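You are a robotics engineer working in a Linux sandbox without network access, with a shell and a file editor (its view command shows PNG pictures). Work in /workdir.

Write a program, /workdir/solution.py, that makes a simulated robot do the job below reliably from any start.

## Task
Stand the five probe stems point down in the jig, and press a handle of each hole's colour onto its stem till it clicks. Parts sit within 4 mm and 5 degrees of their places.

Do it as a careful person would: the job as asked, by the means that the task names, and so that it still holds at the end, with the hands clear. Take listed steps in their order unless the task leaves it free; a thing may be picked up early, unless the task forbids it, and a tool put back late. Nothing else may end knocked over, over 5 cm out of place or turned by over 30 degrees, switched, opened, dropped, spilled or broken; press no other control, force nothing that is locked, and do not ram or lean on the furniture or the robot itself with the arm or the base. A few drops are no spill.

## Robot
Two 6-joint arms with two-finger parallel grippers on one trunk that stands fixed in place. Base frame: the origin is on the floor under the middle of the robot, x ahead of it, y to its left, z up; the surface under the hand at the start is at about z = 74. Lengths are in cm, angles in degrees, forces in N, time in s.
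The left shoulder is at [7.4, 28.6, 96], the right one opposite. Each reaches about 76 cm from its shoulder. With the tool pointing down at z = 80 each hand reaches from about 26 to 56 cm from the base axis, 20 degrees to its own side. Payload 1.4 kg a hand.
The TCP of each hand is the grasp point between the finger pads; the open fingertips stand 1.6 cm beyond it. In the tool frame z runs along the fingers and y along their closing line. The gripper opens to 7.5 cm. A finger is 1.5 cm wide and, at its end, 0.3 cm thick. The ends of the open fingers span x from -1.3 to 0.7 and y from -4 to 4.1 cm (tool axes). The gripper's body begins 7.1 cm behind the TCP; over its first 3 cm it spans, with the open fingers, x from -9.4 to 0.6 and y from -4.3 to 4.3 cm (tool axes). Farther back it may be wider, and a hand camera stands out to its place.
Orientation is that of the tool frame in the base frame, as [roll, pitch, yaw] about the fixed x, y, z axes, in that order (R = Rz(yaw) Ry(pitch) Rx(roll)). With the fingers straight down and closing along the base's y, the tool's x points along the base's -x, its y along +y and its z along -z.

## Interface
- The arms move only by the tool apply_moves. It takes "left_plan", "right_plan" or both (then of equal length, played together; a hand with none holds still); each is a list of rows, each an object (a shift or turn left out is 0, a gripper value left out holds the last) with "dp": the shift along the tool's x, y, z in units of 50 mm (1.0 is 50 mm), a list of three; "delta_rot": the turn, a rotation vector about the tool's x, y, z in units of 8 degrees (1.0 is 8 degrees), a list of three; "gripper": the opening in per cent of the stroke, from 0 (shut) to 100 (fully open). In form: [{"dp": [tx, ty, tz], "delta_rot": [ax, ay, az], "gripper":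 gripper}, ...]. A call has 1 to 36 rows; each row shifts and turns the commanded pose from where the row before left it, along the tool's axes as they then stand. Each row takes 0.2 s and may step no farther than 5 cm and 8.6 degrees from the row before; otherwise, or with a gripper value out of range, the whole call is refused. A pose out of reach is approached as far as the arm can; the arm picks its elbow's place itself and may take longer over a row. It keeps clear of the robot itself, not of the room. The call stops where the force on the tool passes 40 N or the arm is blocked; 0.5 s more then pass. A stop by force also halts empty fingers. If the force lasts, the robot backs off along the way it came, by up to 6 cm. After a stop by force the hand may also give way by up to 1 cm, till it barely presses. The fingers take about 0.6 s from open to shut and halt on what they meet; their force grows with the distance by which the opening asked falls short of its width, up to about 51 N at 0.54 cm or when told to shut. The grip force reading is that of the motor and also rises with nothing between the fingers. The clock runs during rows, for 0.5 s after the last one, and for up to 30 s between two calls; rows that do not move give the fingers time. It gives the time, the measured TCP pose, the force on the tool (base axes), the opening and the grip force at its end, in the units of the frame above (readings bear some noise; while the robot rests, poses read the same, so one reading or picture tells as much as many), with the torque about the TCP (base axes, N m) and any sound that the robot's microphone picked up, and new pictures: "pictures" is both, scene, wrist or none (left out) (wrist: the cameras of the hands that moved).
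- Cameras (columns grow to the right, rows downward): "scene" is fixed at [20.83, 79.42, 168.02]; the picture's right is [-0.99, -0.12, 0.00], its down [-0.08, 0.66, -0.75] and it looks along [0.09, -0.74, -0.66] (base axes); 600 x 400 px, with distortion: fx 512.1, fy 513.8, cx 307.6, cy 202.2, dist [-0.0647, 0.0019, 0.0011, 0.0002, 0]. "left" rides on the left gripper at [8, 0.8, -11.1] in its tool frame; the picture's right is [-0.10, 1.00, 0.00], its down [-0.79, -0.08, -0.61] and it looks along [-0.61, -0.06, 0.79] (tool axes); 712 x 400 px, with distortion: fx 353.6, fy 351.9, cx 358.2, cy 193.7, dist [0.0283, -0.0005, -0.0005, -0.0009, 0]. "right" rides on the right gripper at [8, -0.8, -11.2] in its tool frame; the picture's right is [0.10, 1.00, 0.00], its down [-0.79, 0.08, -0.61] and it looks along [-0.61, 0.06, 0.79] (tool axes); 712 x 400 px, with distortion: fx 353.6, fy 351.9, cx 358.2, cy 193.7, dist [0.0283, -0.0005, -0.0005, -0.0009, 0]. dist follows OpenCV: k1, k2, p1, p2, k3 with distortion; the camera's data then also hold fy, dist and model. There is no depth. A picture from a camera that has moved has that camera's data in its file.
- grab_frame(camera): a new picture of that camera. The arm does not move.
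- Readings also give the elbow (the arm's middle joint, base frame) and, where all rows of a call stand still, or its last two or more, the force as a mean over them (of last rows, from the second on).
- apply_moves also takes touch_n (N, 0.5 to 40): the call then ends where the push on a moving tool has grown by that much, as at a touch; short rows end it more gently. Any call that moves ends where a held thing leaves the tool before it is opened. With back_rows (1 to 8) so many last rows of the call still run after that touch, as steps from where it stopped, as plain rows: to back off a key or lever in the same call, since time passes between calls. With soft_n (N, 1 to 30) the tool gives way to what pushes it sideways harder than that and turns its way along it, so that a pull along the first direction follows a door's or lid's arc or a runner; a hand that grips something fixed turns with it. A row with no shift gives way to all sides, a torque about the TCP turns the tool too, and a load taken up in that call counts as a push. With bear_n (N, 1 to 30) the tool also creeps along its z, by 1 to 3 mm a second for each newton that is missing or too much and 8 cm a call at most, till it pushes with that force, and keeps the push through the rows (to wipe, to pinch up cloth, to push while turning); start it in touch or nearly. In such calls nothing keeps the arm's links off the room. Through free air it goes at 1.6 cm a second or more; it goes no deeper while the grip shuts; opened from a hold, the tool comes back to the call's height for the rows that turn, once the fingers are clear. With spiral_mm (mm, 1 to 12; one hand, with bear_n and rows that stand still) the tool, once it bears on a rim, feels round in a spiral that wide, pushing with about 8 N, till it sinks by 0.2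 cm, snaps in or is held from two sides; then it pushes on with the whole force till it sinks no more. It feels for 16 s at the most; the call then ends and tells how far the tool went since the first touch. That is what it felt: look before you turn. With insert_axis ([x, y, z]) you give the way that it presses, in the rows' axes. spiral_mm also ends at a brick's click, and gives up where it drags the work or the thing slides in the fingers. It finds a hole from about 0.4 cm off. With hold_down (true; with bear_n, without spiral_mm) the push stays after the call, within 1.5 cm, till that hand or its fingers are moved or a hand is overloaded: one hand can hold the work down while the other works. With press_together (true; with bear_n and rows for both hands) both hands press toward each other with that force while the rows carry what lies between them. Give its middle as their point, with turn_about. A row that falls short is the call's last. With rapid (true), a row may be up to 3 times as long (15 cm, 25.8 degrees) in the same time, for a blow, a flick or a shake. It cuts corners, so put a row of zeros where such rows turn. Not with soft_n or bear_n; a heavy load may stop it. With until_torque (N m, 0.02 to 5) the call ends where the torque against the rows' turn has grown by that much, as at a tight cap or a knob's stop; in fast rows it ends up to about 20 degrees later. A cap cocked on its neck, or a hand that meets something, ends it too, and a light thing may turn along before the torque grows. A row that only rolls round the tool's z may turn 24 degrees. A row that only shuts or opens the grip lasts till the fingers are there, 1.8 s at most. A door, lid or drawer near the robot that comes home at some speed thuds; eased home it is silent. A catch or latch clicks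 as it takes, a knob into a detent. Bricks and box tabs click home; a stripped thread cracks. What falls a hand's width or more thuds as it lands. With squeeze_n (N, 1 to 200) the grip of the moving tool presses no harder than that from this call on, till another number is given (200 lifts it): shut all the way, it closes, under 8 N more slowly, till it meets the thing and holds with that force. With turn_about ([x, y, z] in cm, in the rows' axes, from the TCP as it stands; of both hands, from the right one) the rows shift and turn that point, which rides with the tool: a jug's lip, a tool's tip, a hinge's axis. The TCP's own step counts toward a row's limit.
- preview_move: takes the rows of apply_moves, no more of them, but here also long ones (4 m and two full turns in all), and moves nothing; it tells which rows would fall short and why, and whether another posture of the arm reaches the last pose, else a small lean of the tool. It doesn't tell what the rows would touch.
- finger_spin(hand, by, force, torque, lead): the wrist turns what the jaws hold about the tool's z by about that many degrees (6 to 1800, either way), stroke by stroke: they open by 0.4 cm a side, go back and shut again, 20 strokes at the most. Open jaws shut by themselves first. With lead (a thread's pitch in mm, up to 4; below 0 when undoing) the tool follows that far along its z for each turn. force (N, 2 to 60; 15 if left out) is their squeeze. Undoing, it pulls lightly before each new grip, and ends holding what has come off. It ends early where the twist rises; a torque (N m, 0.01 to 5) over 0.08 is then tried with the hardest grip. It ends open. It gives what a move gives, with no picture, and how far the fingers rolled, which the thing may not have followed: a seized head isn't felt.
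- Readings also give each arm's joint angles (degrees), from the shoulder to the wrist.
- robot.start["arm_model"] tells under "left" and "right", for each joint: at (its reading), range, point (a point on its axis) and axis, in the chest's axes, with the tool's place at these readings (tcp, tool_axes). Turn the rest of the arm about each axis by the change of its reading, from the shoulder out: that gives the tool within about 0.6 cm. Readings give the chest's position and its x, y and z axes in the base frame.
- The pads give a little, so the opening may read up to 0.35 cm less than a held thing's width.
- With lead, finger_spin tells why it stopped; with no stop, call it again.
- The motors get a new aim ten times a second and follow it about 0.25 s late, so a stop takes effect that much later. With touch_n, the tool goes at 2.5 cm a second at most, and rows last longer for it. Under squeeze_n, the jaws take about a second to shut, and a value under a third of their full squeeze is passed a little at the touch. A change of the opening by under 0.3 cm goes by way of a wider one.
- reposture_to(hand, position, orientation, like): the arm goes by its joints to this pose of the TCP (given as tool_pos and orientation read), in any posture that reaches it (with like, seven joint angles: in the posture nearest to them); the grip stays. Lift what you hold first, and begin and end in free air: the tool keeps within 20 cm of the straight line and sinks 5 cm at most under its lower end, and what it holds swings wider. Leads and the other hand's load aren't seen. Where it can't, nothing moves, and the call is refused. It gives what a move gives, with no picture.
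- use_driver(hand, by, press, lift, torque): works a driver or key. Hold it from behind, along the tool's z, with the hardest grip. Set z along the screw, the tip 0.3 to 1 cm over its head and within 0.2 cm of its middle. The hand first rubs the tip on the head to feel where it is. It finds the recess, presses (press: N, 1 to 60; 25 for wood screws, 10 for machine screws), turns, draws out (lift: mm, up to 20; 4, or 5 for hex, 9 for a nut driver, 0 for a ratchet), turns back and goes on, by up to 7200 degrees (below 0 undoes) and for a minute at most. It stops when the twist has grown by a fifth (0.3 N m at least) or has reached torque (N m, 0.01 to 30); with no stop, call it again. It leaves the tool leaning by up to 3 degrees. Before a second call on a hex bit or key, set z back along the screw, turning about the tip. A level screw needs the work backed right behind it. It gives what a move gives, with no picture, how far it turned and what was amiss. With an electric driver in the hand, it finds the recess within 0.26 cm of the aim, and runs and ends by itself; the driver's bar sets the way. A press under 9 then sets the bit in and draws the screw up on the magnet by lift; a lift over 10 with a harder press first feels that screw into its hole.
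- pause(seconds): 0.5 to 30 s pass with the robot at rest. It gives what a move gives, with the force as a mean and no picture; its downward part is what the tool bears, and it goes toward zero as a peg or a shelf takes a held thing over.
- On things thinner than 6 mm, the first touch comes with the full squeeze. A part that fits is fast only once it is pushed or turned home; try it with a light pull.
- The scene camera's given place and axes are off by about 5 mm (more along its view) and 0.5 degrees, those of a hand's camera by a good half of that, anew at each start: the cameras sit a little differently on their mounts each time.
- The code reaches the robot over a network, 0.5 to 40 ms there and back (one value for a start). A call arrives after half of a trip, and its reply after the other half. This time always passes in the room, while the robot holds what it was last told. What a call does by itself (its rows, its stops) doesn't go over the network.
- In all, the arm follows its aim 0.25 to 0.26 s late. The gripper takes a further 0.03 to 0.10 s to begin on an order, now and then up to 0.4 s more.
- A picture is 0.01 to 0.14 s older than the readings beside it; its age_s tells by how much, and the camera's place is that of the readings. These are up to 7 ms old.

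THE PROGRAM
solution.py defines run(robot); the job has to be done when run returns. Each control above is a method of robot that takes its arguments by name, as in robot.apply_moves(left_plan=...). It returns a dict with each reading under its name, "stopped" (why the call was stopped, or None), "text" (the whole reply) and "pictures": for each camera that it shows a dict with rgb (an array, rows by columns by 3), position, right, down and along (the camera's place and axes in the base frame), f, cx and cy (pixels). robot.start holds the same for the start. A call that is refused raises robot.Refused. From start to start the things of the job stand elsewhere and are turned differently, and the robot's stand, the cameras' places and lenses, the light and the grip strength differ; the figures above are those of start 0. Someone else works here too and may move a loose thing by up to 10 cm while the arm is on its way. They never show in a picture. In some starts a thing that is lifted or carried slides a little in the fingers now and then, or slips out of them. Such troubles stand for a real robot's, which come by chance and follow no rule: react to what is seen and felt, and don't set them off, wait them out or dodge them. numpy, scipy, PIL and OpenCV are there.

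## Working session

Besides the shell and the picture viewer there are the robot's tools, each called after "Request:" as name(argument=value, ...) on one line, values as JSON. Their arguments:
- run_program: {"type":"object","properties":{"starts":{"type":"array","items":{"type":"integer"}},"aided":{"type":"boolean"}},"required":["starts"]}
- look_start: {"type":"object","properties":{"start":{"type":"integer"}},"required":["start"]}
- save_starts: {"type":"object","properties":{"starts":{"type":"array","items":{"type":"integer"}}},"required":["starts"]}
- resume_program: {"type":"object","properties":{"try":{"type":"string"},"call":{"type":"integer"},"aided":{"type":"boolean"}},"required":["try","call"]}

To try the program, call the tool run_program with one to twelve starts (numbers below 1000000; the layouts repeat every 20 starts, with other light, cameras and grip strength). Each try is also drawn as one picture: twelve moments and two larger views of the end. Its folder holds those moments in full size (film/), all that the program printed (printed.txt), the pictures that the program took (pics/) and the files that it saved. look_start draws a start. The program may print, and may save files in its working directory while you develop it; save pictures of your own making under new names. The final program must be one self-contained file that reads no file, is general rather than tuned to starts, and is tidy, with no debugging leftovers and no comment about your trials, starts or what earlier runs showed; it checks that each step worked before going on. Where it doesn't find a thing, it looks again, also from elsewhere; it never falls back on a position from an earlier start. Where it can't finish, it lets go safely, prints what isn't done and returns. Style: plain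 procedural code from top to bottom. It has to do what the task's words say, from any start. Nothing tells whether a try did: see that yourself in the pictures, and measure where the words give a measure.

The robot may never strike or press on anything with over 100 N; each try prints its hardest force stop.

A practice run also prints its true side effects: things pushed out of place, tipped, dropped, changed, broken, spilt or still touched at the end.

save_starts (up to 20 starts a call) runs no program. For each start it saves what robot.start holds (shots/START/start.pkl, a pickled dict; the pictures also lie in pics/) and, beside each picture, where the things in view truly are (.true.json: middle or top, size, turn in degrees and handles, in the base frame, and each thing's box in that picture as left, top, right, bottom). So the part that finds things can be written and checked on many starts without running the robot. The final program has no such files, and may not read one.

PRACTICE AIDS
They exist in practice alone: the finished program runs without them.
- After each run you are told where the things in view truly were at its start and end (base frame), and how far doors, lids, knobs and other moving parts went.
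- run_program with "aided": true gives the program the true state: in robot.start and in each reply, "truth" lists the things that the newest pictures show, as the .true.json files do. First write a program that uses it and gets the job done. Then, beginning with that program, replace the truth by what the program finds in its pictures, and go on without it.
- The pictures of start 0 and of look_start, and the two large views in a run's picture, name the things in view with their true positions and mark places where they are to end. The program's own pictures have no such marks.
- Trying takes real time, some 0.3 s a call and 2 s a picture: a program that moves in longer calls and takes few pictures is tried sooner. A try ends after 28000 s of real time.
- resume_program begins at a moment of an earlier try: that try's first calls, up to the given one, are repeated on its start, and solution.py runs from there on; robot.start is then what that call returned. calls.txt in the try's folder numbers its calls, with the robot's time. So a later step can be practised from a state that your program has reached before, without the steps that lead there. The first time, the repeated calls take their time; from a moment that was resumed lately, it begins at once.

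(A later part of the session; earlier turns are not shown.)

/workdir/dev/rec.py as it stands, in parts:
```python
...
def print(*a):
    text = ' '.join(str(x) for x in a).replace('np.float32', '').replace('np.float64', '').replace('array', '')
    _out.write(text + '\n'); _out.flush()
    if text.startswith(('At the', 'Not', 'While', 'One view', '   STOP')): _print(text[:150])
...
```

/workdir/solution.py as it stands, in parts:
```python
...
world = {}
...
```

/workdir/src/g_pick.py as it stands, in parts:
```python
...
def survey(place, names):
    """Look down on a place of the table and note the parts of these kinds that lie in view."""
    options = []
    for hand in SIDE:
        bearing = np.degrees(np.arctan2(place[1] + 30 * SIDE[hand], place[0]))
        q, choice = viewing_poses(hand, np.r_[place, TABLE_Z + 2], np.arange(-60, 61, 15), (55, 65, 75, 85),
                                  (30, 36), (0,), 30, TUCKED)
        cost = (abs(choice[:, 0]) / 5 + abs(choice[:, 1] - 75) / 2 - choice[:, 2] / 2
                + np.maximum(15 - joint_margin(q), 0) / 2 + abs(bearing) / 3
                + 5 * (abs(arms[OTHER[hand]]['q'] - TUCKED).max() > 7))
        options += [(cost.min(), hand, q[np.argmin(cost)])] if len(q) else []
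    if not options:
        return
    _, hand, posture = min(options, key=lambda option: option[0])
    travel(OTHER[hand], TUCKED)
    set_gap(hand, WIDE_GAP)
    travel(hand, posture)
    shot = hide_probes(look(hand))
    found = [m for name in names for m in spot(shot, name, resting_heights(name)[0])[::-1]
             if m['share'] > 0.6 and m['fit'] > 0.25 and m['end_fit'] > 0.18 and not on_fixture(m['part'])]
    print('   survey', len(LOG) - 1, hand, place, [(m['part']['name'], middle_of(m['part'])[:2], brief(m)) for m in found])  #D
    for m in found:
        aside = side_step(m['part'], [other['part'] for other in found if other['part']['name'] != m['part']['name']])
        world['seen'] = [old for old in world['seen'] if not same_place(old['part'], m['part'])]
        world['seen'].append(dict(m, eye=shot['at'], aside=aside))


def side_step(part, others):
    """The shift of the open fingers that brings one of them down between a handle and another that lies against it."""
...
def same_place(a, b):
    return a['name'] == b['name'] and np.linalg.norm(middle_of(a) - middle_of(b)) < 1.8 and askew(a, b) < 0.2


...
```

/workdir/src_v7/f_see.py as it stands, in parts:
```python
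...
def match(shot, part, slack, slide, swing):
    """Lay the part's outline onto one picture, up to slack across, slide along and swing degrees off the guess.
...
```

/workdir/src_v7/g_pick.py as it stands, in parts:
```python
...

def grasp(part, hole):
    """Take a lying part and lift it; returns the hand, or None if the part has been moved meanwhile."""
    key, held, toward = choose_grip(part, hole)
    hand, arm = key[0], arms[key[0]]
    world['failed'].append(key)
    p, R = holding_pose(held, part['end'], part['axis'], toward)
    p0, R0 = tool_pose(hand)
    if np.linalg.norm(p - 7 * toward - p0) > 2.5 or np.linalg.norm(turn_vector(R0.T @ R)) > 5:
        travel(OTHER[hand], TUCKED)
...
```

```bash
cd /workdir && grep -E "GOT|At the|aside|stage|shut|survey|grip " runs/036_start5182/log.txt | cut -c1-330
```

```text
   survey 0 right [42.08 -3.01] [('black', ([35.46, -2.03]), 'f0.53 s1.00 e0.60'), ('green', ([41.  , -2.83]), 'f0.48 s1.00 e0.35'), ('yellow', ([31.85, -1.8 ]), 'f0.76 s0.72 e0.75'), ('red', ([39.  , -2.32]), 'f0.62 s1.00 e0.51')]
   grip ((10.600070247093221), ('left', 0, (0.0), 0)) 60 room 3.0
   grip ((4.428950855920285), ('right', 10, (0.0), 0)) 60 room 2.9
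      stage 5 [ 0.02  0.08 -0.1 ] [-3.8 -3.   0.9]
      stage 3.2 [-0.25 -0.21 -0.28] [0.  0.9 2.7]
   aside [ 0.65 -0.    0.  ]
      stage 2.6 [-0.08  0.24 -0.44] [-7.6 -7.9  0.2]
      stage 2 [-0.17 -0.13 -0.02] [-8.3 -7.7  0.8]
      stage 1.5 [-0.06 -0.12 -0.01] [0.5 2.  1.9]
      stage 1 [ 0.07 -0.09  0.  ] [0.  1.4 2.4]
      stage 0.5 [ 0.14 -0.08 -0.38] [-3.  -3.5  2.8]
      stage 0 [ 0.14 -0.13 -0.8 ] [-1.9 -1.4  6.3]
   shut 1.57 [ 0.13 -0.11 -0.66]
GOT green 0 right
   survey 5 right [40.35 -2.65] [('black', ([35.95, -2.  ]), 'f0.48 s1.00 e0.55'), ('green', ([41.5 , -2.28]), 'f0.54 s1.00 e0.53'), ('yellow', ([32.35, -1.69]), 'f0.74 s1.00 e0.71'), ('red', ([39.34, -2.43]), 'f0.50 s1.00 e0.38')]
   grip ((4.993117112926454), ('right', 10, (0.0), 0)) 60 room 3.1
   grip ((6.692291135871603), ('right', 10, (0.0), 0)) 59 room 2.9
      stage 5 [-0.45 -0.14 -0.45] [-5.7 -4.3  1.5]
      stage 3.2 [0.08 0.02 0.24] [-0.4 -1.3  2.5]
   aside [0.57 0.   0.  ]
      stage 2.6 [0.24 0.39 0.41] [-9.3 -9.   1.4]
      stage 2 [-0.31 -0.36  0.03] [-11.   -8.9   2.2]
      stage 1.5 [ 0.14 -0.02  0.41] [ 7.8  9.2 -0.9]
      stage 1 [ 0.27  0.04 -0.  ] [-4.9 -2.6 -1.1]
      stage 0.5 [ 0.22 -0.01 -0.41] [-7.  -6.2  1.2]
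      stage 0 [ 0.25 -0.04 -0.81] [-8.9 -8.8  4.1]
   shut 1.54 [ 0.2  -0.06 -0.78]
GOT green 0 right
   survey 10 right [40.94 -2.79] [('black', ([36.43, -2.02]), 'f0.50 s1.00 e0.57'), ('green', ([42.55, -2.96]), 'f0.64 s1.00 e0.57'), ('yellow', ([32.85, -1.73]), 'f0.73 s1.00 e0.69'), ('red', ([39.82, -2.57]), 'f0.56 s1.00 e0.53')]
   grip ((3.8945657515539356), ('right', 10, (0.0), 0)) 78 room 0.8
   grip ((3.7989521416214433), ('right', 10, (0.0), 0)) 78 room 0.8
      stage 5 [-0.21  0.02 -0.13] [-4.3 -3.3  2.5]
      stage 3.2 [ 0.07 -0.    0.35] [-1.7 -0.8  2. ]
   aside [0.27 0.06 0.  ]
      stage 2.6 [0.08 0.   0.12] [-7.6 -7.   0.6]
      stage 2 [ 0.01 -0.22 -0.04] [-7.7 -8.   1. ]
      stage 1.5 [-0.06 -0.2   0.06] [2.3 2.2 2.1]
      stage 1 [-0.05 -0.08 -0.04] [-3.  -1.9  2.4]
      stage 0.5 [ 0.07 -0.17 -0.28] [3.3 3.4 3.6]
      stage 0 [ 0.13 -0.26 -0.59] [-1.4 -1.2  3.8]
   shut 1.62 [ 0.1  -0.27 -0.51]
GOT green 0 right
   survey 15 right [41.32 -2.89] [('black', ([36.38, -2.11]), 'f0.47 s1.00 e0.55'), ('green', ([41.76, -3.71]), 'f0.59 s1.00 e0.57'), ('yellow', ([32.81, -1.8 ]), 'f0.74 s1.00 e0.67'), ('red', ([39.89, -2.73]), 'f0.56 s1.00 e0.48')]
   grip ((8.339283540860162), ('right', 10, (0.0), 0)) 56 room 2.2
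   grip ((9.333333333333334), ('right', 10, (-6.0), 0)) 56 room 3.8
      stage 5 [-0.06 -0.03 -0.24] [ 0.  -0.4  1.6]
      stage 3.2 [-0.22 -0.15 -0.42] [-0.1  0.6  3.6]
   aside [ 0.69 -0.    0.  ]
      stage 2.6 [ 0.05  0.25 -0.15] [-8.3 -6.6  1. ]
      stage 2 [ 0.1  -0.06  0.04] [-7.8 -6.3  1.9]
      stage 1.5 [-0.09 -0.26 -0.2 ] [-0.3  0.6  2.6]
      stage 1 [0.03 0.01 0.03] [-1.4 -0.2  3.5]
      stage 0.5 [ 0.01 -0.03  0.01] [-4.6 -3.9  2.3]
      stage 0 [ 0.1  -0.   -0.38] [-5.4 -6.4  4.6]
   shut 1.59 [ 0.12  0.05 -0.27]
GOT green 0 right
   survey 20 right [41.35 -3.  ] [('black', ([36.76, -1.96]), 'f0.50 s1.00 e0.63'), ('green', ([42.51, -2.84]), 'f0.61 s1.00 e0.57'), ('yellow', ([33.23, -1.58]), 'f0.75 s1.00 e0.71'), ('red', ([40.09, -2.57]), 'f0.53 s1.00 e0.52')]
   grip ((9.486077920365522), ('right', 10, (-6.0), 0)) 54 room 3.3
   grip ((9.490931164863264), ('right', 10, (-6.0), 0)) 55 room 3.3
      stage 5 [0.04 0.45 0.2 ] [-5.3 -4.   1. ]
      stage 3.2 [-0.04 -0.18 -0.08] [-1.   0.1  2.9]
   aside [0.43 0.01 0.  ]
      stage 2.6 [0.12 0.32 0.21] [-6.9 -6.8  0.5]
      stage 2 [ 0.05 -0.19 -0.27] [-5.6 -5.3  1.6]
      stage 1.5 [0.11 0.01 0.14] [-7.2 -5.8  1.7]
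      stage 1 [-0.12 -0.24 -0.25] [-0.1  1.2  2.1]
      stage 0.5 [-0.05 -0.16 -0.37] [-0.5  1.9  4.8]
      stage 0 [ 0.01 -0.33 -0.52] [-7.2 -6.2  3.8]
   shut 1.63 [-0.   -0.32 -0.35]
GOT green 0 right
   survey 25 right [38.36 -2.3 ] [('black', ([36.99, -1.94]), 'f0.54 s1.00 e0.48'), ('blue', ([29.83, -1.21]), 'f0.86 s1.00 e0.71'), ('green', ([38.67, -2.81]), 'f0.79 s1.00 e0.70'), ('yellow', ([33.33, -1.53]), 'f0.64 s1.00 e0.60'), ('red', ([40.75, -2.75]), 'f0.43 s1.00 e0.36')]
   grip ((3.3333333333333335), ('right', 10, (0.0), 0)) 69 room 4.7
   grip ((3.3333333333333335), ('right', 10, (0.0), 0)) 69 room 4.8
      stage 5 [0.12 0.4  0.41] [-4.  -2.4  1.8]
      stage 3.2 [-0.05 -0.05 -0.04] [-0.4  0.1  2.6]
   aside [ 0.12 -0.02  0.  ]
      stage 2.6 [ 0.04 -0.05 -0.09] [-1.4 -0.5  3. ]
      stage 2 [ 0.   -0.08 -0.09] [-1.3  0.5  4.1]
      stage 1.5 [ 0.1  -0.06 -0.51] [-6.3 -5.5  4.7]
      stage 1 [ 0.13 -0.09 -0.88] [-5.4 -4.2  8.4]
      stage 0.5 [ 0.12 -0.15 -1.31] [-2.1 -2.8  9.6]
At the green the right hand is held up
   survey 29 right [38.66 -2.76] [('black', ([36.96, -1.96]), 'f0.54 s1.00 e0.49'), ('blue', ([29.82, -1.22]), 'f0.89 s1.00 e0.76'), ('green', ([38.66, -2.81]), 'f0.81 s1.00 e0.71'), ('yellow', ([33.32, -1.54]), 'f0.66 s1.00 e0.65'), ('red', ([40.73, -2.74]), 'f0.43 s1.00 e0.35')]
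   grip ((16.821592191886367), ('right', 20, (-6.0), 0)) 69 room 4.9
   grip ((17.148813562131963), ('right', 20, (-6.0), 0)) 69 room 4.8
      stage 5 [-0.33  0.12 -0.02] [-6.1 -6.2  0.5]
      stage 3.2 [ 0.09 -0.    0.24] [-1.3 -0.2  2.7]
   aside [ 0.12 -0.02  0.  ]
      stage 2.6 [0.06 0.25 0.35] [-7.3 -8.3  1.1]
      stage 2 [ 0.   -0.15 -0.25] [-2.6 -1.5  1.5]
      stage 1.5 [ 0.11 -0.17 -0.59] [5.7 9.1 6.6]
      stage 1 [ 0.26 -0.12 -0.86] [-1.1  1.8  9.1]
      stage 0.5 [ 0.33 -0.39 -1.32] [ 0.5  4.2 10.4]
At the green the right hand is held up
   survey 33 right [38.67 -2.74] [('black', ([37.03, -1.84]), 'f0.56 s1.00 e0.47'), ('blue', ([29.84, -1.24]), 'f0.89 s1.00 e0.78'), ('green', ([38.75, -2.85]), 'f0.77 s1.00 e0.71'), ('yellow', ([33.33, -1.55]), 'f0.67 s1.00 e0.66'), ('red', ([40.85, -2.73]), 'f0.43 s1.00 e0.34')]
   grip ((26.166666666666668), ('right', 0, (0.0), 0)) 68 room 4.6
   grip ((26.166666666666668), ('right', 0, (0.0), 0)) 68 room 4.5
      stage 5 [-0.13  0.19 -0.04] [0.1 1.  2.2]
      stage 3.2 [0.1  0.07 0.13] [-0.7  2.2  1.6]
   aside [ 0.14 -0.01  0.  ]
      stage 2.6 [0.2  0.13 0.33] [-4.2 -2.5  0.9]
      stage 2 [ 0.1  -0.06 -0.03] [-7.7 -6.2  1.4]
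      stage 1.5 [-0.11 -0.14 -0.4 ] [2.4 3.4 5.4]
      stage 1 [-0.11 -0.14 -0.8 ] [3.5 3.8 9.1]
      stage 0.5 [-0.13 -0.13 -1.19] [ 0.4  2.1 13.4]
      stage 0 [-0.08 -0.14 -1.54] [-0.3  1.5 15. ]
At the green the right hand is held up
   survey 37 right [38.83 -2.79] [('black', ([37.05, -1.88]), 'f0.56 s1.00 e0.49'), ('blue', ([29.87, -1.28]), 'f0.88 s1.00 e0.75'), ('green', ([38.75, -2.9 ]), 'f0.79 s1.00 e0.73'), ('yellow', ([33.37, -1.59]), 'f0.65 s1.00 e0.62'), ('red', ([40.82, -2.83]), 'f0.43 s1.00 e0.35')]
   grip ((37.5), ('right', 20, (-12.0), 0)) 68 room 5.7
   grip ((37.5), ('right', 20, (-12.0), 0)) 68 room 5.7
      stage 5 [-0.12  0.27  0.05] [-4.9 -6.1  1.4]
      stage 3.2 [-0.04 -0.12 -0.18] [-5.6 -5.7  1.6]
   aside [ 0.13 -0.01  0.  ]
      stage 2.6 [-0.04 -0.08  0.15] [-7.3 -8.8  2.5]
      stage 2 [-0.09 -0.2  -0.31] [-3.7 -3.4  3.2]
      stage 1.5 [ 0.13 -0.33 -0.08] [1.  0.7 2.4]
      stage 1 [ 0.23 -0.47 -0.35] [-4.8 -7.1  4.7]
      stage 0.5 [ 0.26 -0.53 -0.69] [-4.6 -8.2  7.5]
      stage 0 [ 0.37 -0.5  -1.09] [-1.9 -2.7  8.7]
   shut 0.0 [ 0.92 -0.57 -1.53]
At the green the fingers did not close on the green handle
```

View /workdir/runs/036_start5182/film.png

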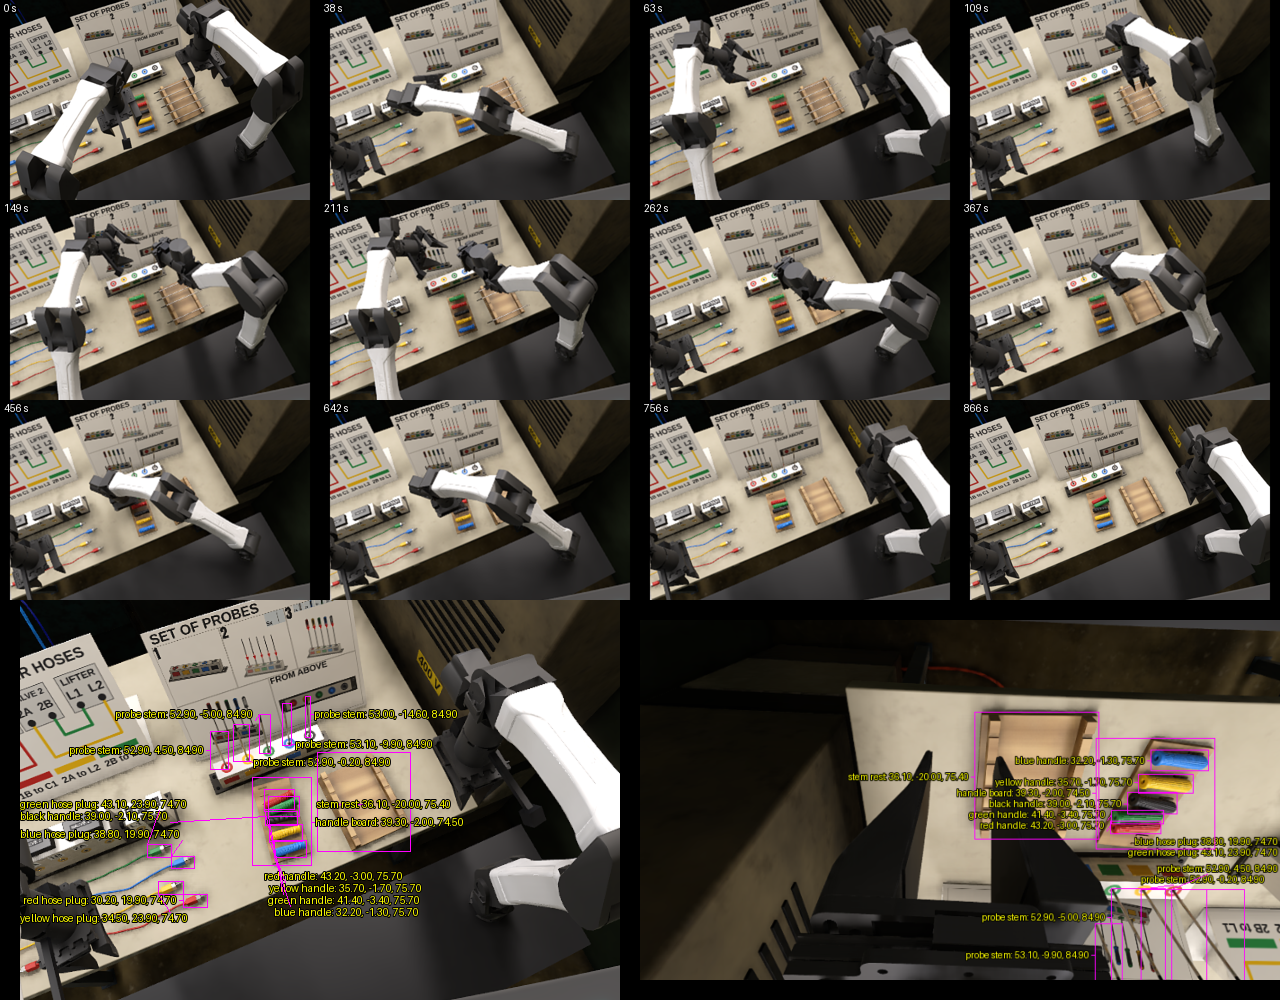

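```bash
cd /workdir && cat src/h_fit.py
```

```text
# ---------------------------------------------------------------- fitting a held part to its seat

def held_part(hand):
    return carried(arms[hand]['holds'], *tool_pose(hand))


def placed_part(name, hole):
    """A part in its final place at a hole."""
    depth = HOLE_DEPTH if name == 'stem' else HOLE_DEPTH + BORE_DEPTH - STEM_LENGTH
    return new_part(name, hole['at'] - depth * UP, UP)


def move_end(hand, end, toward, step=0.35, load=None):
    """Bring the held part's end to a place, with the part upright."""
    return glide(hand, *holding_pose(arms[hand]['holds'], end, UP, toward), step, load)


def shows(shot, hole, name):
    """How far above its final place a picture shows this part at a hole; None if it does not show it."""
    part = placed_part(name, hole)
    hide_probes(shot, hole)
    if name == 'stem':
        hide(shot, np.vstack([hole['at'] + CIRCLE, hole['at'] - 5 * UP + CIRCLE]))
    m = match(shot, part, 0.8, 2.2, 3)
    proud = (m['part']['end'] - part['end'])[2]
    print('   shows', len(LOG) - 1, name, hole['colour'], brief(m), 'off %.2f' % proud)  #D
    return proud if m['fit'] > 0.3 and m['share'] > 0.3 and (name != 'stem' or abs(proud) < 1.3) else None


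def inspect(hole, name):
    """Look at a hole from up to three sides till the part shows there; returns what shows() tells."""
    part = placed_part(name, hole)
    points = along(part, np.linspace(4.5 * (name == 'stem'), part['length'], 10))
    near = 'left' if hole['at'][1] > 0 else 'right'
    for hand, sight in ((near, 0), (OTHER[near], -30 * SIDE[near]), (near, 55 * SIDE[near])):
        travel(OTHER[hand], TUCKED)
        set_gap(hand, WIDE_GAP)
        travel(hand, watching_postures(hand, hole, points, sight, [TUCKED])[0][0])
        proud = shows(anchor(look(hand)), hole, name)
        if proud is not None:
            return proud
    return None


def measure(hand, hole, empty):
    """See with the other hand's camera how the part lies in the fingers; returns how far that was off, or None."""
    arm, pose, guess = arms[hand], tool_pose(hand), held_part(hand)
    shot = hide_probes(anchor(look(OTHER[hand], empty)), hole)
    best, least = None, 0.3
    for reach in ((1.3, 1.3, 6), (2.2, 3.0, 24)):
        part, matches = locate([shot], guess, reach, (0.8, 0.02, 0.8), (8, 0.1, 8), pose[1])
        print('   measure', len(LOG) - 1, in_tool(part, *pose)['end'] - arm['holds']['end'], np.degrees(in_tool(part, *pose)['axis'] - arm['holds']['axis']), [brief(m) for m in matches])  #D
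        if matches and matches[0]['fit'] > least and matches[0]['end_fit'] > 0.04:
            best, least = part, matches[0]['fit'] + 0.15
        if least > 0.6:
            break
    if best is None:
        return None
    arm['holds'] = in_tool(best, *pose)
    return max(np.linalg.norm(best['end'] - guess['end']), 5 * np.linalg.norm(best['axis'] - guess['axis']))


def find_mouth(hand, hole, empty):
    """Where the held part has to go in: the hole, or the top of its stem as both cameras see it."""
    if not hole['filled']:
        return hole['at']
    shots = [dict(anchor(look(OTHER[hand], empty)), empty=None), look(hand)]
    for shot in shots:
        hide(hide_probes(shot, hole), np.vstack([along(held_part(hand), s) + CIRCLE for s in (0, HANDLE_LENGTH)]))
    stem, _ = locate(shots, placed_part('stem', hole), (0.6, 0.7, 2), (0.12, 0.12, 0.8), (0.8, 0.8, 0.8))
    print('   stem', len(LOG) - 1, along(stem, STEM_LENGTH) - seat_of(hole)[0], [brief(m) for m in _])  #D
    return along(stem, STEM_LENGTH)


def line_up(hand, hole, toward, empty):
    """Bring the held part close over its seat, till two looks at it agree; returns the seat's mouth, or None."""
    mouth = seat_of(hole)[0]
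    for looks, heights in enumerate(((3.8, 3.1), (2.4, 1.8, 1.3), (2.4, 1.8, 1.3), (2.4, 1.8, 1.3))):
        for height in heights:
            move_end(hand, mouth + height * UP, toward)
        change = measure(hand, hole, empty)
        if change is None:
            break
        if looks and change < 0.35:
            return find_mouth(hand, hole, empty)
    return None


def push_in(hand, mouth, toward, depth, most):
    """Lower the held part into its seat; once it is in, push with up to most newtons. Returns how deep it got."""
    arm = arms[hand]
    world['snapped'] = False
    force, stuck, touched, deep = 0, False, False, (mouth - held_part(hand)['end'])[2]
    for _ in range(50):
        p, R = fk(hand, np.array([arm['aim'], arm['q']]))
        spare = min(9 - np.linalg.norm(p[0] - p[1]), (18 - np.linalg.norm(turn_vector(R[0].T @ R[1]))) / 2)
        more = max(min(1.0 + force / 6, (most if deep > 0.8 else 2.0) - force, spare), 0) * stuck
        load = lead_for(hand, -more * UP, arm['holds']['end']) if touched else None
        reply = move_end(hand, mouth - (deep + 0.6 * (not stuck)) * UP, toward, load=load)
        gone = (mouth - held_part(hand)['end'])[2] - deep
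        deep, force = deep + gone, force + more
        print('      push', world['n'], 'deep %.2f force %.1f' % (deep, force), 'off', (held_part(hand)['end'] - mouth)[:2], 'tilt', np.degrees(held_part(hand)['axis'])[:2], 'lead', arm['aim'] - arm['q'], 'F', arm['force'])  #D
        if world['snapped'] or deep >= depth or reply['stopped'] or (stuck and more < 0.1 and gone < 0.05):
            break
        if stuck:
            force = max(force - 1.5 * max(gone - 0.1, 0), 0)
        stuck = gone < 0.25 and deep > -0.9
        touched = touched or stuck
    relax(hand)
    return deep


def let_go(hand, name):
    """Open the fingers at the seat and draw the hand back."""
    arms[hand]['holds'] = None
    set_gap(hand, 2.2 if name == 'stem' else OPEN_GAP - 0.2)
    withdraw(hand, 5, 2.5 if name == 'stem' else 0.5)


def mount(hand, hole):
    """Carry the held part over its seat, line it up under the other hand's camera, push it home and see that it stands."""
    arm, eye = arms[hand], OTHER[hand]
    name = arm['holds']['name']
    mouth, depth = seat_of(hole)
    heights = np.arange(0, 24, 1.5) if name == 'stem' else np.r_[-9:10:1.5, -1, 0.5, 1, 2]
    nudges = [(0, 0), (0.45, 0), (-0.45, 0), (0, 0), (0, 0.35), (0, -0.35), (0.85, 0), (-0.85, 0)]
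    if hole['filled']:
        nudges = [(0, 0), (0, 0), (0, 0.3), (0, -0.3), (0.3, 0), (-0.3, 0), (0, 0), (0.5, 0), (-0.5, 0)]
    used = []
    while nudges and len(used) < 4:
        cost, angle = choose_heading(hand, arm['holds'], hole)
        if not np.isfinite(cost):
            break
        toward = heading(angle)
        p, R = holding_pose(arm['holds'], mouth, UP, toward)
        postures = motor_angles(hand, p + np.outer((2, 4.5, -depth), UP), R)
        waiting = motor_angles(hand, p + 4.5 * UP - np.outer((8, 7, 6, 5), R[:, 2]), R)
        waiting = waiting[np.argmax(np.minimum(joint_margin(waiting), 8))]
        travel(eye, TUCKED)
        travel(hand, waiting)
        set_gap(eye, WIDE_GAP)
        views, sights = watching_postures(eye, hole, mouth + np.outer(heights, UP), angle - 90 * SIDE[hand],
                                          [*postures, waiting])
        pick = np.argmin([sum(abs(sight - old) < 15 for old in used) for sight in sights])
        used.append(sights[pick])
        travel(eye, views[pick])
        send(eye, [], 5)
        empty = anchor(look(eye))
        hide(empty, np.vstack([along(held_part(hand), s) + 1.8 * CIRCLE for s in (-1, arm['holds']['length'] + 1)]))
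        travel(hand, postures[1])
        for _ in range(4):
            seen = line_up(hand, hole, toward, empty)
            if seen is not None:
                aim = seen + np.dot(nudges.pop(0), heading(used[-1] + np.array([0, 90])))
                deep = push_in(hand, aim, toward, depth + 1.2 * hole['filled'], 14 if hole['filled'] else 3)
                print('   PUSHED', name, 'nudge', aim - seen, 'deep %.2f' % deep, world['snapped'])  #D
                if name != 'stem': look(eye, empty), look(hand)  #D
                if world['snapped'] or (0.9 < deep < depth + 1.2 if hole['filled'] else deep > 2):
                    hole.update(filled=True, capped=name != 'stem', clicked=name != 'stem' and world['snapped'])
                    let_go(hand, name)
                    return shows(anchor(look(eye, empty)), hole, name) is not None
            move_end(hand, held_part(hand)['end'] * [1, 1, 0] + (mouth[2] + 4.5) * UP, toward, 0.7)
            if seen is None or not nudges:
                break
    raise Stuck('the %s does not find its seat' % title(name))


def press_again(hole, proud, lean):
    """Take hold of a handle that sits on its stem but has not clicked, and push it home."""
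    axis = -mix(heading(0.0), UP, lean)
    held = new_part(hole['colour'], 0.4 * UP - 3.3 * axis, axis)
    (cost, angle), hand = min((choose_heading(hand, held, hole), hand) for hand in SIDE)
    if not np.isfinite(cost):
        raise Stuck('no hand reaches the %s on its stem' % title(hole['colour']))
    toward = heading(angle)
    part = placed_part(hole['colour'], hole)
    part['end'] = along(part, max(proud, 0))
    p, R = holding_pose(held, part['end'], UP, toward)
    travel(OTHER[hand], TUCKED)
    set_gap(hand, OPEN_GAP + 0.4)
    travel(hand, motor_angles(hand, p - 5 * toward, R))
    glide(hand, p - 3.5 * toward, R)
    part, _ = locate([hide_probes(look(hand), hole)], part,
                     (0.8, 0.8, 3), (0.3, 0.6, 0.1), (0.5, 0.5, 0.5), frame(UP, toward))
    p, R = holding_pose(held, part['end'], UP, toward)
    for back in (2, 1, 0):
        glide(hand, p - back * toward, R)
    set_gap(hand, 0)
    try:
        if arms[hand]['gap'] > HANDLE_RADIUS:
            arms[hand]['holds'] = held
            push_in(hand, held_part(hand)['end'] + (BORE_DEPTH - max(proud, 0)) * UP, toward, BORE_DEPTH + 1.5, 14)
            hole['clicked'] = world['snapped']
        print('   AGAIN', hand, world['snapped'])  #D
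    finally:
        let_go(hand, hole['colour'])


# ---------------------------------------------------------------- the job

def make_safe():
    """Back the hands off the work, put down what they hold and tuck the arms in."""
    for hand, arm in sorted(arms.items(), key=lambda item: item[1]['holds'] is not None):
        for attempt in range(3):
            try:
                if attempt or clearance(hand, arm['q']) < 1.5 or (arm['gap'] < 2 and not arm['holds']):
                    relax(hand)
                    if not arm['holds']:
                        set_gap(hand, OPEN_GAP - 0.4)
                    withdraw(hand, *((0, 5) if arm['holds'] else (5, 1)))
                if arm['holds']:
                    lay_back(hand)
                travel(hand, TUCKED)
                break
            except Stuck as trouble:
                print('While clearing the %s arm: %s.' % (hand, trouble))


def fit_part(name, hole, sure):
    """Fetch a part and fit it at a hole; where it is not sure what stands there, look first."""
    state = 'filled' if name == 'stem' else 'capped'
    world['failed'] = []
    for attempt in range(5):
        try:
            print('==', name, hole['colour'], 'n', world['n'], 't', world['t'])  #D
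            if not sure:
                hole[state] = True
                proud = inspect(hole, name)
                hole[state] = proud is not None or hole['clicked']
            if not hole[state]:
                sure = True
                hand = fetch(name, hole)
                if hand is None:
                    return
                sure = False
                sure = mount(hand, hole)
            elif name != 'stem' and not hole['clicked']:
                press_again(hole, proud, (20, 30, 10)[attempt % 3])
            else:
                return
            if sure and (name == 'stem' or hole['clicked']):
                return
            sure = False
        except Stuck as trouble:
            print('At the %s hole: %s.' % (hole['colour'], trouble))
            make_safe()


def run(robot):
    try:
        begin(robot)
    except Stuck as trouble:
        print('Nothing is done: %s.' % trouble)
        return
    for first_round in (True, False):
        for hole in world['holes']:
            if not hole['capped']:
                fit_part('stem', hole, first_round)
        for hole in nearest_first():
            if hole['filled'] and not hole['clicked']:
                fit_part(hole['colour'], hole, first_round)
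        make_safe()
        if all(hole['clicked'] for hole in world['holes']):
            print('All five probes stand in the jig, and each handle has clicked.')
            return
    for hole in world['holes']:
        if not hole['clicked']:
            lack = 'a click of its handle' if hole['capped'] else 'its handle' if hole['filled'] else 'its stem and handle'
            print('Not done: the %s hole lacks %s.' % (hole['colour'], lack))
```

```bash
cd /workdir && cat src/a_head.py && wc -l src/*.py final_v1.py && cat final.py
```

```text
"""Stand five probe stems in the jig and press the matching handle onto each.

Lengths are in cm, angles in degrees. The arms first calibrate themselves on the jig's rings;
every part is then placed by comparing it with its seat in the hand cameras' pictures.
"""
from itertools import product

import cv2
import numpy as np
from scipy.spatial.transform import Rotation

UP = np.array([0.0, 0.0, 1.0])
CIRCLE = np.array([[np.cos(a), np.sin(a), 0] for a in np.radians(np.arange(0, 360, 45))])
SIDE = {'right': 1, 'left': -1}
OTHER = {'right': 'left', 'left': 'right'}
COLOURS = ('red', 'yellow', 'green', 'blue', 'black')

# The arm: link lengths, joint ranges, play in the gears and the tucked-in posture.
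SHOULDER, UPPER_ARM, FOREARM, ELBOW_BEND, WRIST, HAND, CRANK = 2.0, 26.4, 25.23, 13.75, 7.4, 16.62, 4.42
JOINT_RANGE = np.array([[-148, -30, 30, -88, 2, -118], [173, 118, 172, 88, 178, 118]], float)
PLAY = np.array([0.13, 0.05, 0.0, 0.06, 0.08, 0.06])
STIFFNESS = np.radians([80, 80, 80, 10, 10, 10])
FRICTION = np.array([0.3, 0.75, 0.5, 0.7, 0.35, 0.4])
TUCKED = np.array([-4.0, -17.0, 115.0, 82.0, 90.0, 0.0])

# What is calibrated for each arm: six joint offsets, the sag of four joints, the camera's mount.
CAL_USUAL = np.array([0] * 6 + [0.6, 0.4, 0.8, 2.0] + [0] * 6, float)
CAL_SPREAD = np.array([1.5, 1, 1, 2, 2, 2.5] + [0.3, 0.3, 0.4, 0.6] + [0.3] * 6)

# The parts.
TABLE_Z, JIG_Z, HOLE_PITCH, HOLE_DEPTH, RING_RADII = 74.0, 79.4, 4.8, 4.45, (0.72, 1.28)
STEM_LENGTH, STEM_RADIUS, TANG_LENGTH, STEM_REST_Z = 19.9, 0.2, 2.1, 76.6
HANDLE_LENGTH, HANDLE_RADIUS, HANDLE_REST_Z, BORE_DEPTH = 6.6, 0.9, 75.7, 2.45
STEM_OUTLINE = np.array([[0, 1.5, STEM_LENGTH], [0.04, STEM_RADIUS, STEM_RADIUS]])
HANDLE_OUTLINE = np.array([[0, 0.15, 0.6, 0.9, 2.0, 3.8, 6.0, HANDLE_LENGTH], [0.85, 0.98, 0.98, 0.77, 0.78, 0.9, 0.9, 0.6]])

# The fingers' opening to grasp and to look; the cost of a grip that only turns a part round;
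# the step from a place of the table to the one that the fingers hide from the camera.
OPEN_GAP, WIDE_GAP, DETOUR, BEYOND = 3.0, 7.5, 150, np.array([9.0, 0.0])

# Boxes that the arms keep out of, around the jig's middle: (back, right, front, left, top).
KEEP_OUT = np.array([[-30, -45, 60, 80, 77], [-2.1, -12.3, 2.1, 12.3, JIG_Z], [-5.3, 23.7, 4, 70, 83],
                     [7, -45, 60, 80, 82], [11, -45, 60, 80, 92], [15, -45, 60, 80, 102], [-20, -99, 60, -42.5, 126]])
BODY = np.array([-40, -99, 15, 99, 85])

arms = {}
world = {}


class Stuck(Exception):
    """A step could not be done."""


class OutOfReach(Exception):
    """No hand can take a part as it lies."""

    56 src/a_head.py
   153 src/b_kin.py
   161 src/c_move.py
   145 src/d_cam.py
   148 src/e_cal.py
   185 src/f_see.py
   320 src/g_pick.py
   271 src/h_fit.py
  1408 final_v1.py
  2847 total
import glob, re
text = '\n\n\n'.join(open(f).read().strip('\n') for f in sorted(glob.glob('/workdir/src/[a-y]_*.py'))) + '\n'
text = ''.join(line for line in text.splitlines(True) if not line.rstrip().endswith('#D'))
open('/workdir/solution.py', 'w').write(text)
compile(text, 'solution.py', 'exec')
```

```bash
cd /workdir && cat > dev/spur.py <<'E'
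import re,glob,collections,numpy as np
tot=0;bad=0
for f in sorted(glob.glob('runs/03[235]_*/log.txt')+glob.glob('runs/027_*/log.txt')):
    pics=collections.defaultdict(list)
    for l in open(f):
        m=re.match(r'\s+survey (\d+) (\w+) \[.*?\] (\w+) (.*)',l)
        if not m or m[3]=='stem': continue
        for x,y,fi,s,e in re.findall(r"\[\s*([-\d.]+)\s*,\s*([-\d.]+)\s*\]\), 'f([\d.]+) s([\d.]+) e([\d.]+)'",m[4]):
            x,y,fi,s,e=map(float,(x,y,fi,s,e))
            if s>0.6 and fi>0.25 and e>0.18: pics[m[1]].append((m[3],x,y,fi,s,e))
    for k,v in pics.items():
        tot+=1
        for i,a in enumerate(v):
            for b in v[i+1:]:
                if a[0]!=b[0] and abs(a[1]-b[1])<3.1 and abs(a[2]-b[2])<4.5:
                    bad+=1;print(f,k,a,b)
print(tot,bad)
E
python3 dev/spur.py; grep -h survey runs/033_start50/log.txt | head -14 | cut -c1-250
```

```text
runs/027_start29/log.txt 67 ('red', 51.61, 3.43, 0.29, 1.0, 0.35) ('yellow', 51.32, 1.89, 0.32, 1.0, 0.27)
runs/027_start30/log.txt 69 ('red', 51.9, -1.07, 0.32, 1.0, 0.36) ('yellow', 51.94, -2.65, 0.3, 1.0, 0.27)
runs/032_start43/log.txt 95 ('black', 50.15, 0.99, 0.32, 1.0, 0.26) ('yellow', 53.17, -3.23, 0.37, 1.0, 0.31)
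runs/032_start44/log.txt 68 ('black', 38.51, 5.9, 0.28, 0.93, 0.41) ('yellow', 35.72, 7.42, 0.65, 1.0, 0.57)
runs/032_start49/log.txt 70 ('red', 51.24, 3.55, 0.3, 1.0, 0.34) ('yellow', 51.35, 1.98, 0.31, 1.0, 0.25)
runs/033_start50/log.txt 68 ('red', 51.79, -0.91, 0.26, 1.0, 0.31) ('yellow', 52.06, -2.48, 0.29, 1.0, 0.26)
runs/033_start53/log.txt 68 ('red', 52.57, 10.1, 0.26, 1.0, 0.31) ('yellow', 52.64, 8.47, 0.27, 1.0, 0.25)
runs/033_start53/log.txt 68 ('red', 52.57, 10.1, 0.26, 1.0, 0.31) ('black', 50.05, 12.79, 0.35, 1.0, 0.32)
runs/033_start53/log.txt 68 ('yellow', 52.64, 8.47, 0.27, 1.0, 0.25) ('black', 50.05, 12.79, 0.35, 1.0, 0.32)
runs/033_start55/log.txt 69 ('red', 36.6, 9.7, 0.77, 0.86, 0.65) ('black', 33.66, 7.67, 0.4, 1.0, 0.6)
runs/033_start55/log.txt 69 ('red', 47.49, 3.5, 0.28, 1.0, 0.34) ('yellow', 47.51, 1.82, 0.27, 1.0, 0.26)
runs/033_start55/log.txt 69 ('yellow', 30.64, 5.7, 0.74, 1.0, 0.76) ('blue', 27.61, 3.69, 0.89, 1.0, 0.79)
runs/033_start55/log.txt 69 ('yellow', 30.64, 5.7, 0.74, 1.0, 0.76) ('black', 33.66, 7.67, 0.4, 1.0, 0.6)
runs/033_start55/log.txt 70 ('red', 36.63, 9.52, 0.78, 1.0, 0.64) ('green', 39.67, 11.52, 0.81, 1.0, 0.72)
runs/033_start55/log.txt 70 ('red', 36.63, 9.52, 0.78, 1.0, 0.64) ('black', 33.68, 7.5, 0.43, 1.0, 0.57)
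runs/033_start55/log.txt 70 ('red', 47.93, 3.23, 0.27, 1.0, 0.33) ('yellow', 47.47, 1.62, 0.26, 1.0, 0.24)
runs/033_start55/log.txt 70 ('yellow', 30.66, 5.58, 0.81, 0.75, 0.68) ('black', 33.68, 7.5, 0.43, 1.0, 0.57)
runs/033_start55/log.txt 95 ('black', 33.78, 7.66, 0.43, 1.0, 0.59) ('yellow', 30.77, 5.74, 0.72, 1.0, 0.76)
runs/033_start55/log.txt 95 ('blue', 27.73, 3.73, 0.88, 1.0, 0.78) ('yellow', 30.77, 5.74, 0.72, 1.0, 0.76)
runs/033_start55/log.txt 96 ('black', 33.78, 7.56, 0.41, 1.0, 0.64) ('yellow', 30.81, 5.62, 0.82, 0.76, 0.69)
runs/033_start55/log.txt 97 ('blue', 27.74, 3.6, 0.88, 1.0, 0.87) ('yellow', 30.81, 5.59, 0.76, 1.0, 0.82)
runs/033_start55/log.txt 98 ('black', 33.61, 7.31, 0.47, 0.91, 0.45) ('yellow', 30.55, 5.46, 0.82, 0.85, 0.72)
runs/033_start55/log.txt 98 ('blue', 27.51, 3.41, 0.91, 1.0, 0.82) ('yellow', 30.55, 5.46, 0.82, 0.85, 0.72)
runs/035_start5182/log.txt 68 ('yellow', 31.61, -1.54, 0.62, 1.0, 0.62) ('black', 34.68, -1.79, 0.33, 1.0, 0.46)
runs/035_start5182/log.txt 94 ('black', 34.76, -1.83, 0.36, 1.0, 0.42) ('yellow', 31.71, -1.66, 0.65, 1.0, 0.62)
77 25
   survey 25 right [ 39.11 -21.03] stem [(([ 31.07, -25.05]), 'f0.60 s1.00 e0.23'), (([ 34.65, -24.77]), 'f0.58 s1.00 e0.24'), (([ 38.2 , -24.49]), 'f0.59 s0.87 e0.25'), (([ 45.2 , -23.39]), 'f0.55 s0.81 e0.15'), (([ 41.7 , -23.78]), 'f0.58 s0.75 e0.
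   survey 58 right [ 41.55 -23.74] stem [(([ 34.15, -19.93]), 'f0.23 s0.82 e0.14')]
   survey 59 right [ 50.55 -23.74] stem [(([ 45.12, -23.42]), 'f0.58 s1.00 e0.25'), (([48.92, -7.44]), 'f0.39 s0.87 e0.15')]
   survey 68 left [39.11  0.97] red [(([40.9, -2.3]), 'f0.70 s1.00 e0.47'), (([51.79, -0.91]), 'f0.26 s1.00 e0.31')]
   survey 68 left [39.11  0.97] yellow [(([33.83, -1.85]), 'f0.74 s1.00 e0.78'), (([52.06, -5.99]), 'f0.37 s0.94 e0.48'), (([52.06, -2.48]), 'f0.29 s1.00 e0.26')]
   survey 68 left [39.11  0.97] green [(([44.47, -2.58]), 'f0.74 s1.00 e0.52')]
   survey 68 left [39.11  0.97] blue [(([30.27, -1.6 ]), 'f0.89 s1.00 e0.82')]
   survey 68 left [39.11  0.97] black [(([37.41, -2.15]), 'f0.49 s1.00 e0.65')]
   survey 69 left [48.11  0.97] red [(([41.11, -2.48]), 'f0.74 s1.00 e0.53'), (([51.93, -1.02]), 'f0.24 s1.00 e0.28')]
   survey 69 left [48.11  0.97] yellow [(([34.07, -1.96]), 'f0.82 s0.50 e0.68'), (([52.2 , -6.07]), 'f0.36 s0.82 e0.53')]
   survey 69 left [48.11  0.97] green [(([44.71, -2.76]), 'f0.79 s1.00 e0.59')]
   survey 69 left [48.11  0.97] blue []
   survey 69 left [48.11  0.97] black [(([37.61, -2.25]), 'f0.55 s1.00 e0.71')]
```

```bash
cd /workdir && python3 - <<'E'
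p='src/g_pick.py'; s=open(p).read()
old="""        aside = side_step(m['part'], [other['part'] for other in found if other['part']['name'] != m['part']['name']])
        world['seen'] = [old for old in world['seen'] if not same_place(old['part'], m['part'])]
        world['seen'].append(dict(m, eye=shot['at'], aside=aside))
"""
new="""        others = [other['part'] for other in found if other['fit'] > 0.38 and other['part']['name'] != m['part']['name']]
        world['seen'] = [old for old in world['seen'] if not same_place(old['part'], m['part'])]
        world['seen'].append(dict(m, eye=shot['at'], aside=side_step(m['part'], others)))
"""
assert old in s
s=s.replace(old,new)
open(p,'w').write(s)
E
sed -i 's/def grasp(part, hole)/def grasp(part, hole, aside)/' dev/inject.py; grep -n "grasp" dev/inject.py
python3 final.py && md5sum solution.py && wc -l solution.py && awk 'length>125' solution.py | wc -l; python3 -m pyflakes solution.py 2>&1 | head; grep -n "#D\|LOG\|truth\|open(\|pickle" solution.py; diff final_v1.py solution.py; cp -r src src_v8; cp solution.py final_v2.py
```

```text
17:_grasp = grasp
18:def grasp(part, hole, aside):
24:    return _grasp(part, hole)
559e63e556fba486aa0eb75580058f12  solution.py
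1421 solution.py
0
python3.13: No module named pyflakes
946,951c946,963
<     for name in names:
<         found = spot(shot, name, resting_heights(name)[0])
<         for m in found[::-1]:
<             if m['share'] > 0.6 and m['fit'] > 0.25 and m['end_fit'] > 0.18 and not on_fixture(m['part']):
<                 world['seen'] = [old for old in world['seen'] if not same_place(old['part'], m['part'])]
<                 world['seen'].append(dict(m, eye=shot['at']))
---
>     found = [m for name in names for m in spot(shot, name, resting_heights(name)[0])[::-1]
>              if m['share'] > 0.6 and m['fit'] > 0.25 and m['end_fit'] > 0.18 and not on_fixture(m['part'])]
>     for m in found:
>         others = [other['part'] for other in found if other['fit'] > 0.38 and other['part']['name'] != m['part']['name']]
>         world['seen'] = [old for old in world['seen'] if not same_place(old['part'], m['part'])]
>         world['seen'].append(dict(m, eye=shot['at'], aside=side_step(m['part'], others)))
> 
> 
> def side_step(part, others):
>     """The shift of the open fingers that brings one of them down between a handle and another that lies against it."""
>     at, across = middle_of(part), np.cross(UP, part['axis'])
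>     step = np.zeros(3)
>     for other in others:
>         off = at - along(other, np.clip((at - other['end']) @ other['axis'], 0, other['length']))
>         apart = np.linalg.norm(off)
>         if apart < OPEN_GAP:
>             step += np.sign(off @ across) * across * (OPEN_GAP + 0.3 - max(apart, 2 * HANDLE_RADIUS)) / 2
>     return step
1013c1025
<             yield best['part'], best['eye']
---
>             yield best['part'], best['eye'], best['aside']
1058c1070
< def grasp(part, hole):
---
> def grasp(part, hole, aside):
1075c1087,1088
<     approach(hand, p, R, toward, (2, 1, 0))
---
>     p = p + aside
>     approach(hand, p, R, toward, (2.6, 2, 1.5, 1, 0.5, 0) if aside.any() else (2, 1, 0))
1103c1116
<     world['seen'].append({'part': part, 'fit': 1, 'share': 1, 'eye': middle_of(part) + 30 * UP})
---
>     world['seen'].append({'part': part, 'fit': 1, 'share': 1, 'eye': middle_of(part) + 30 * UP, 'aside': 0 * UP})
1132c1145
<     for seen, eye in candidates(name):
---
>     for seen, eye, aside in candidates(name):
1137c1150
<                 hand = grasp(part, hole)
---
>                 hand = grasp(part, hole, aside)
```

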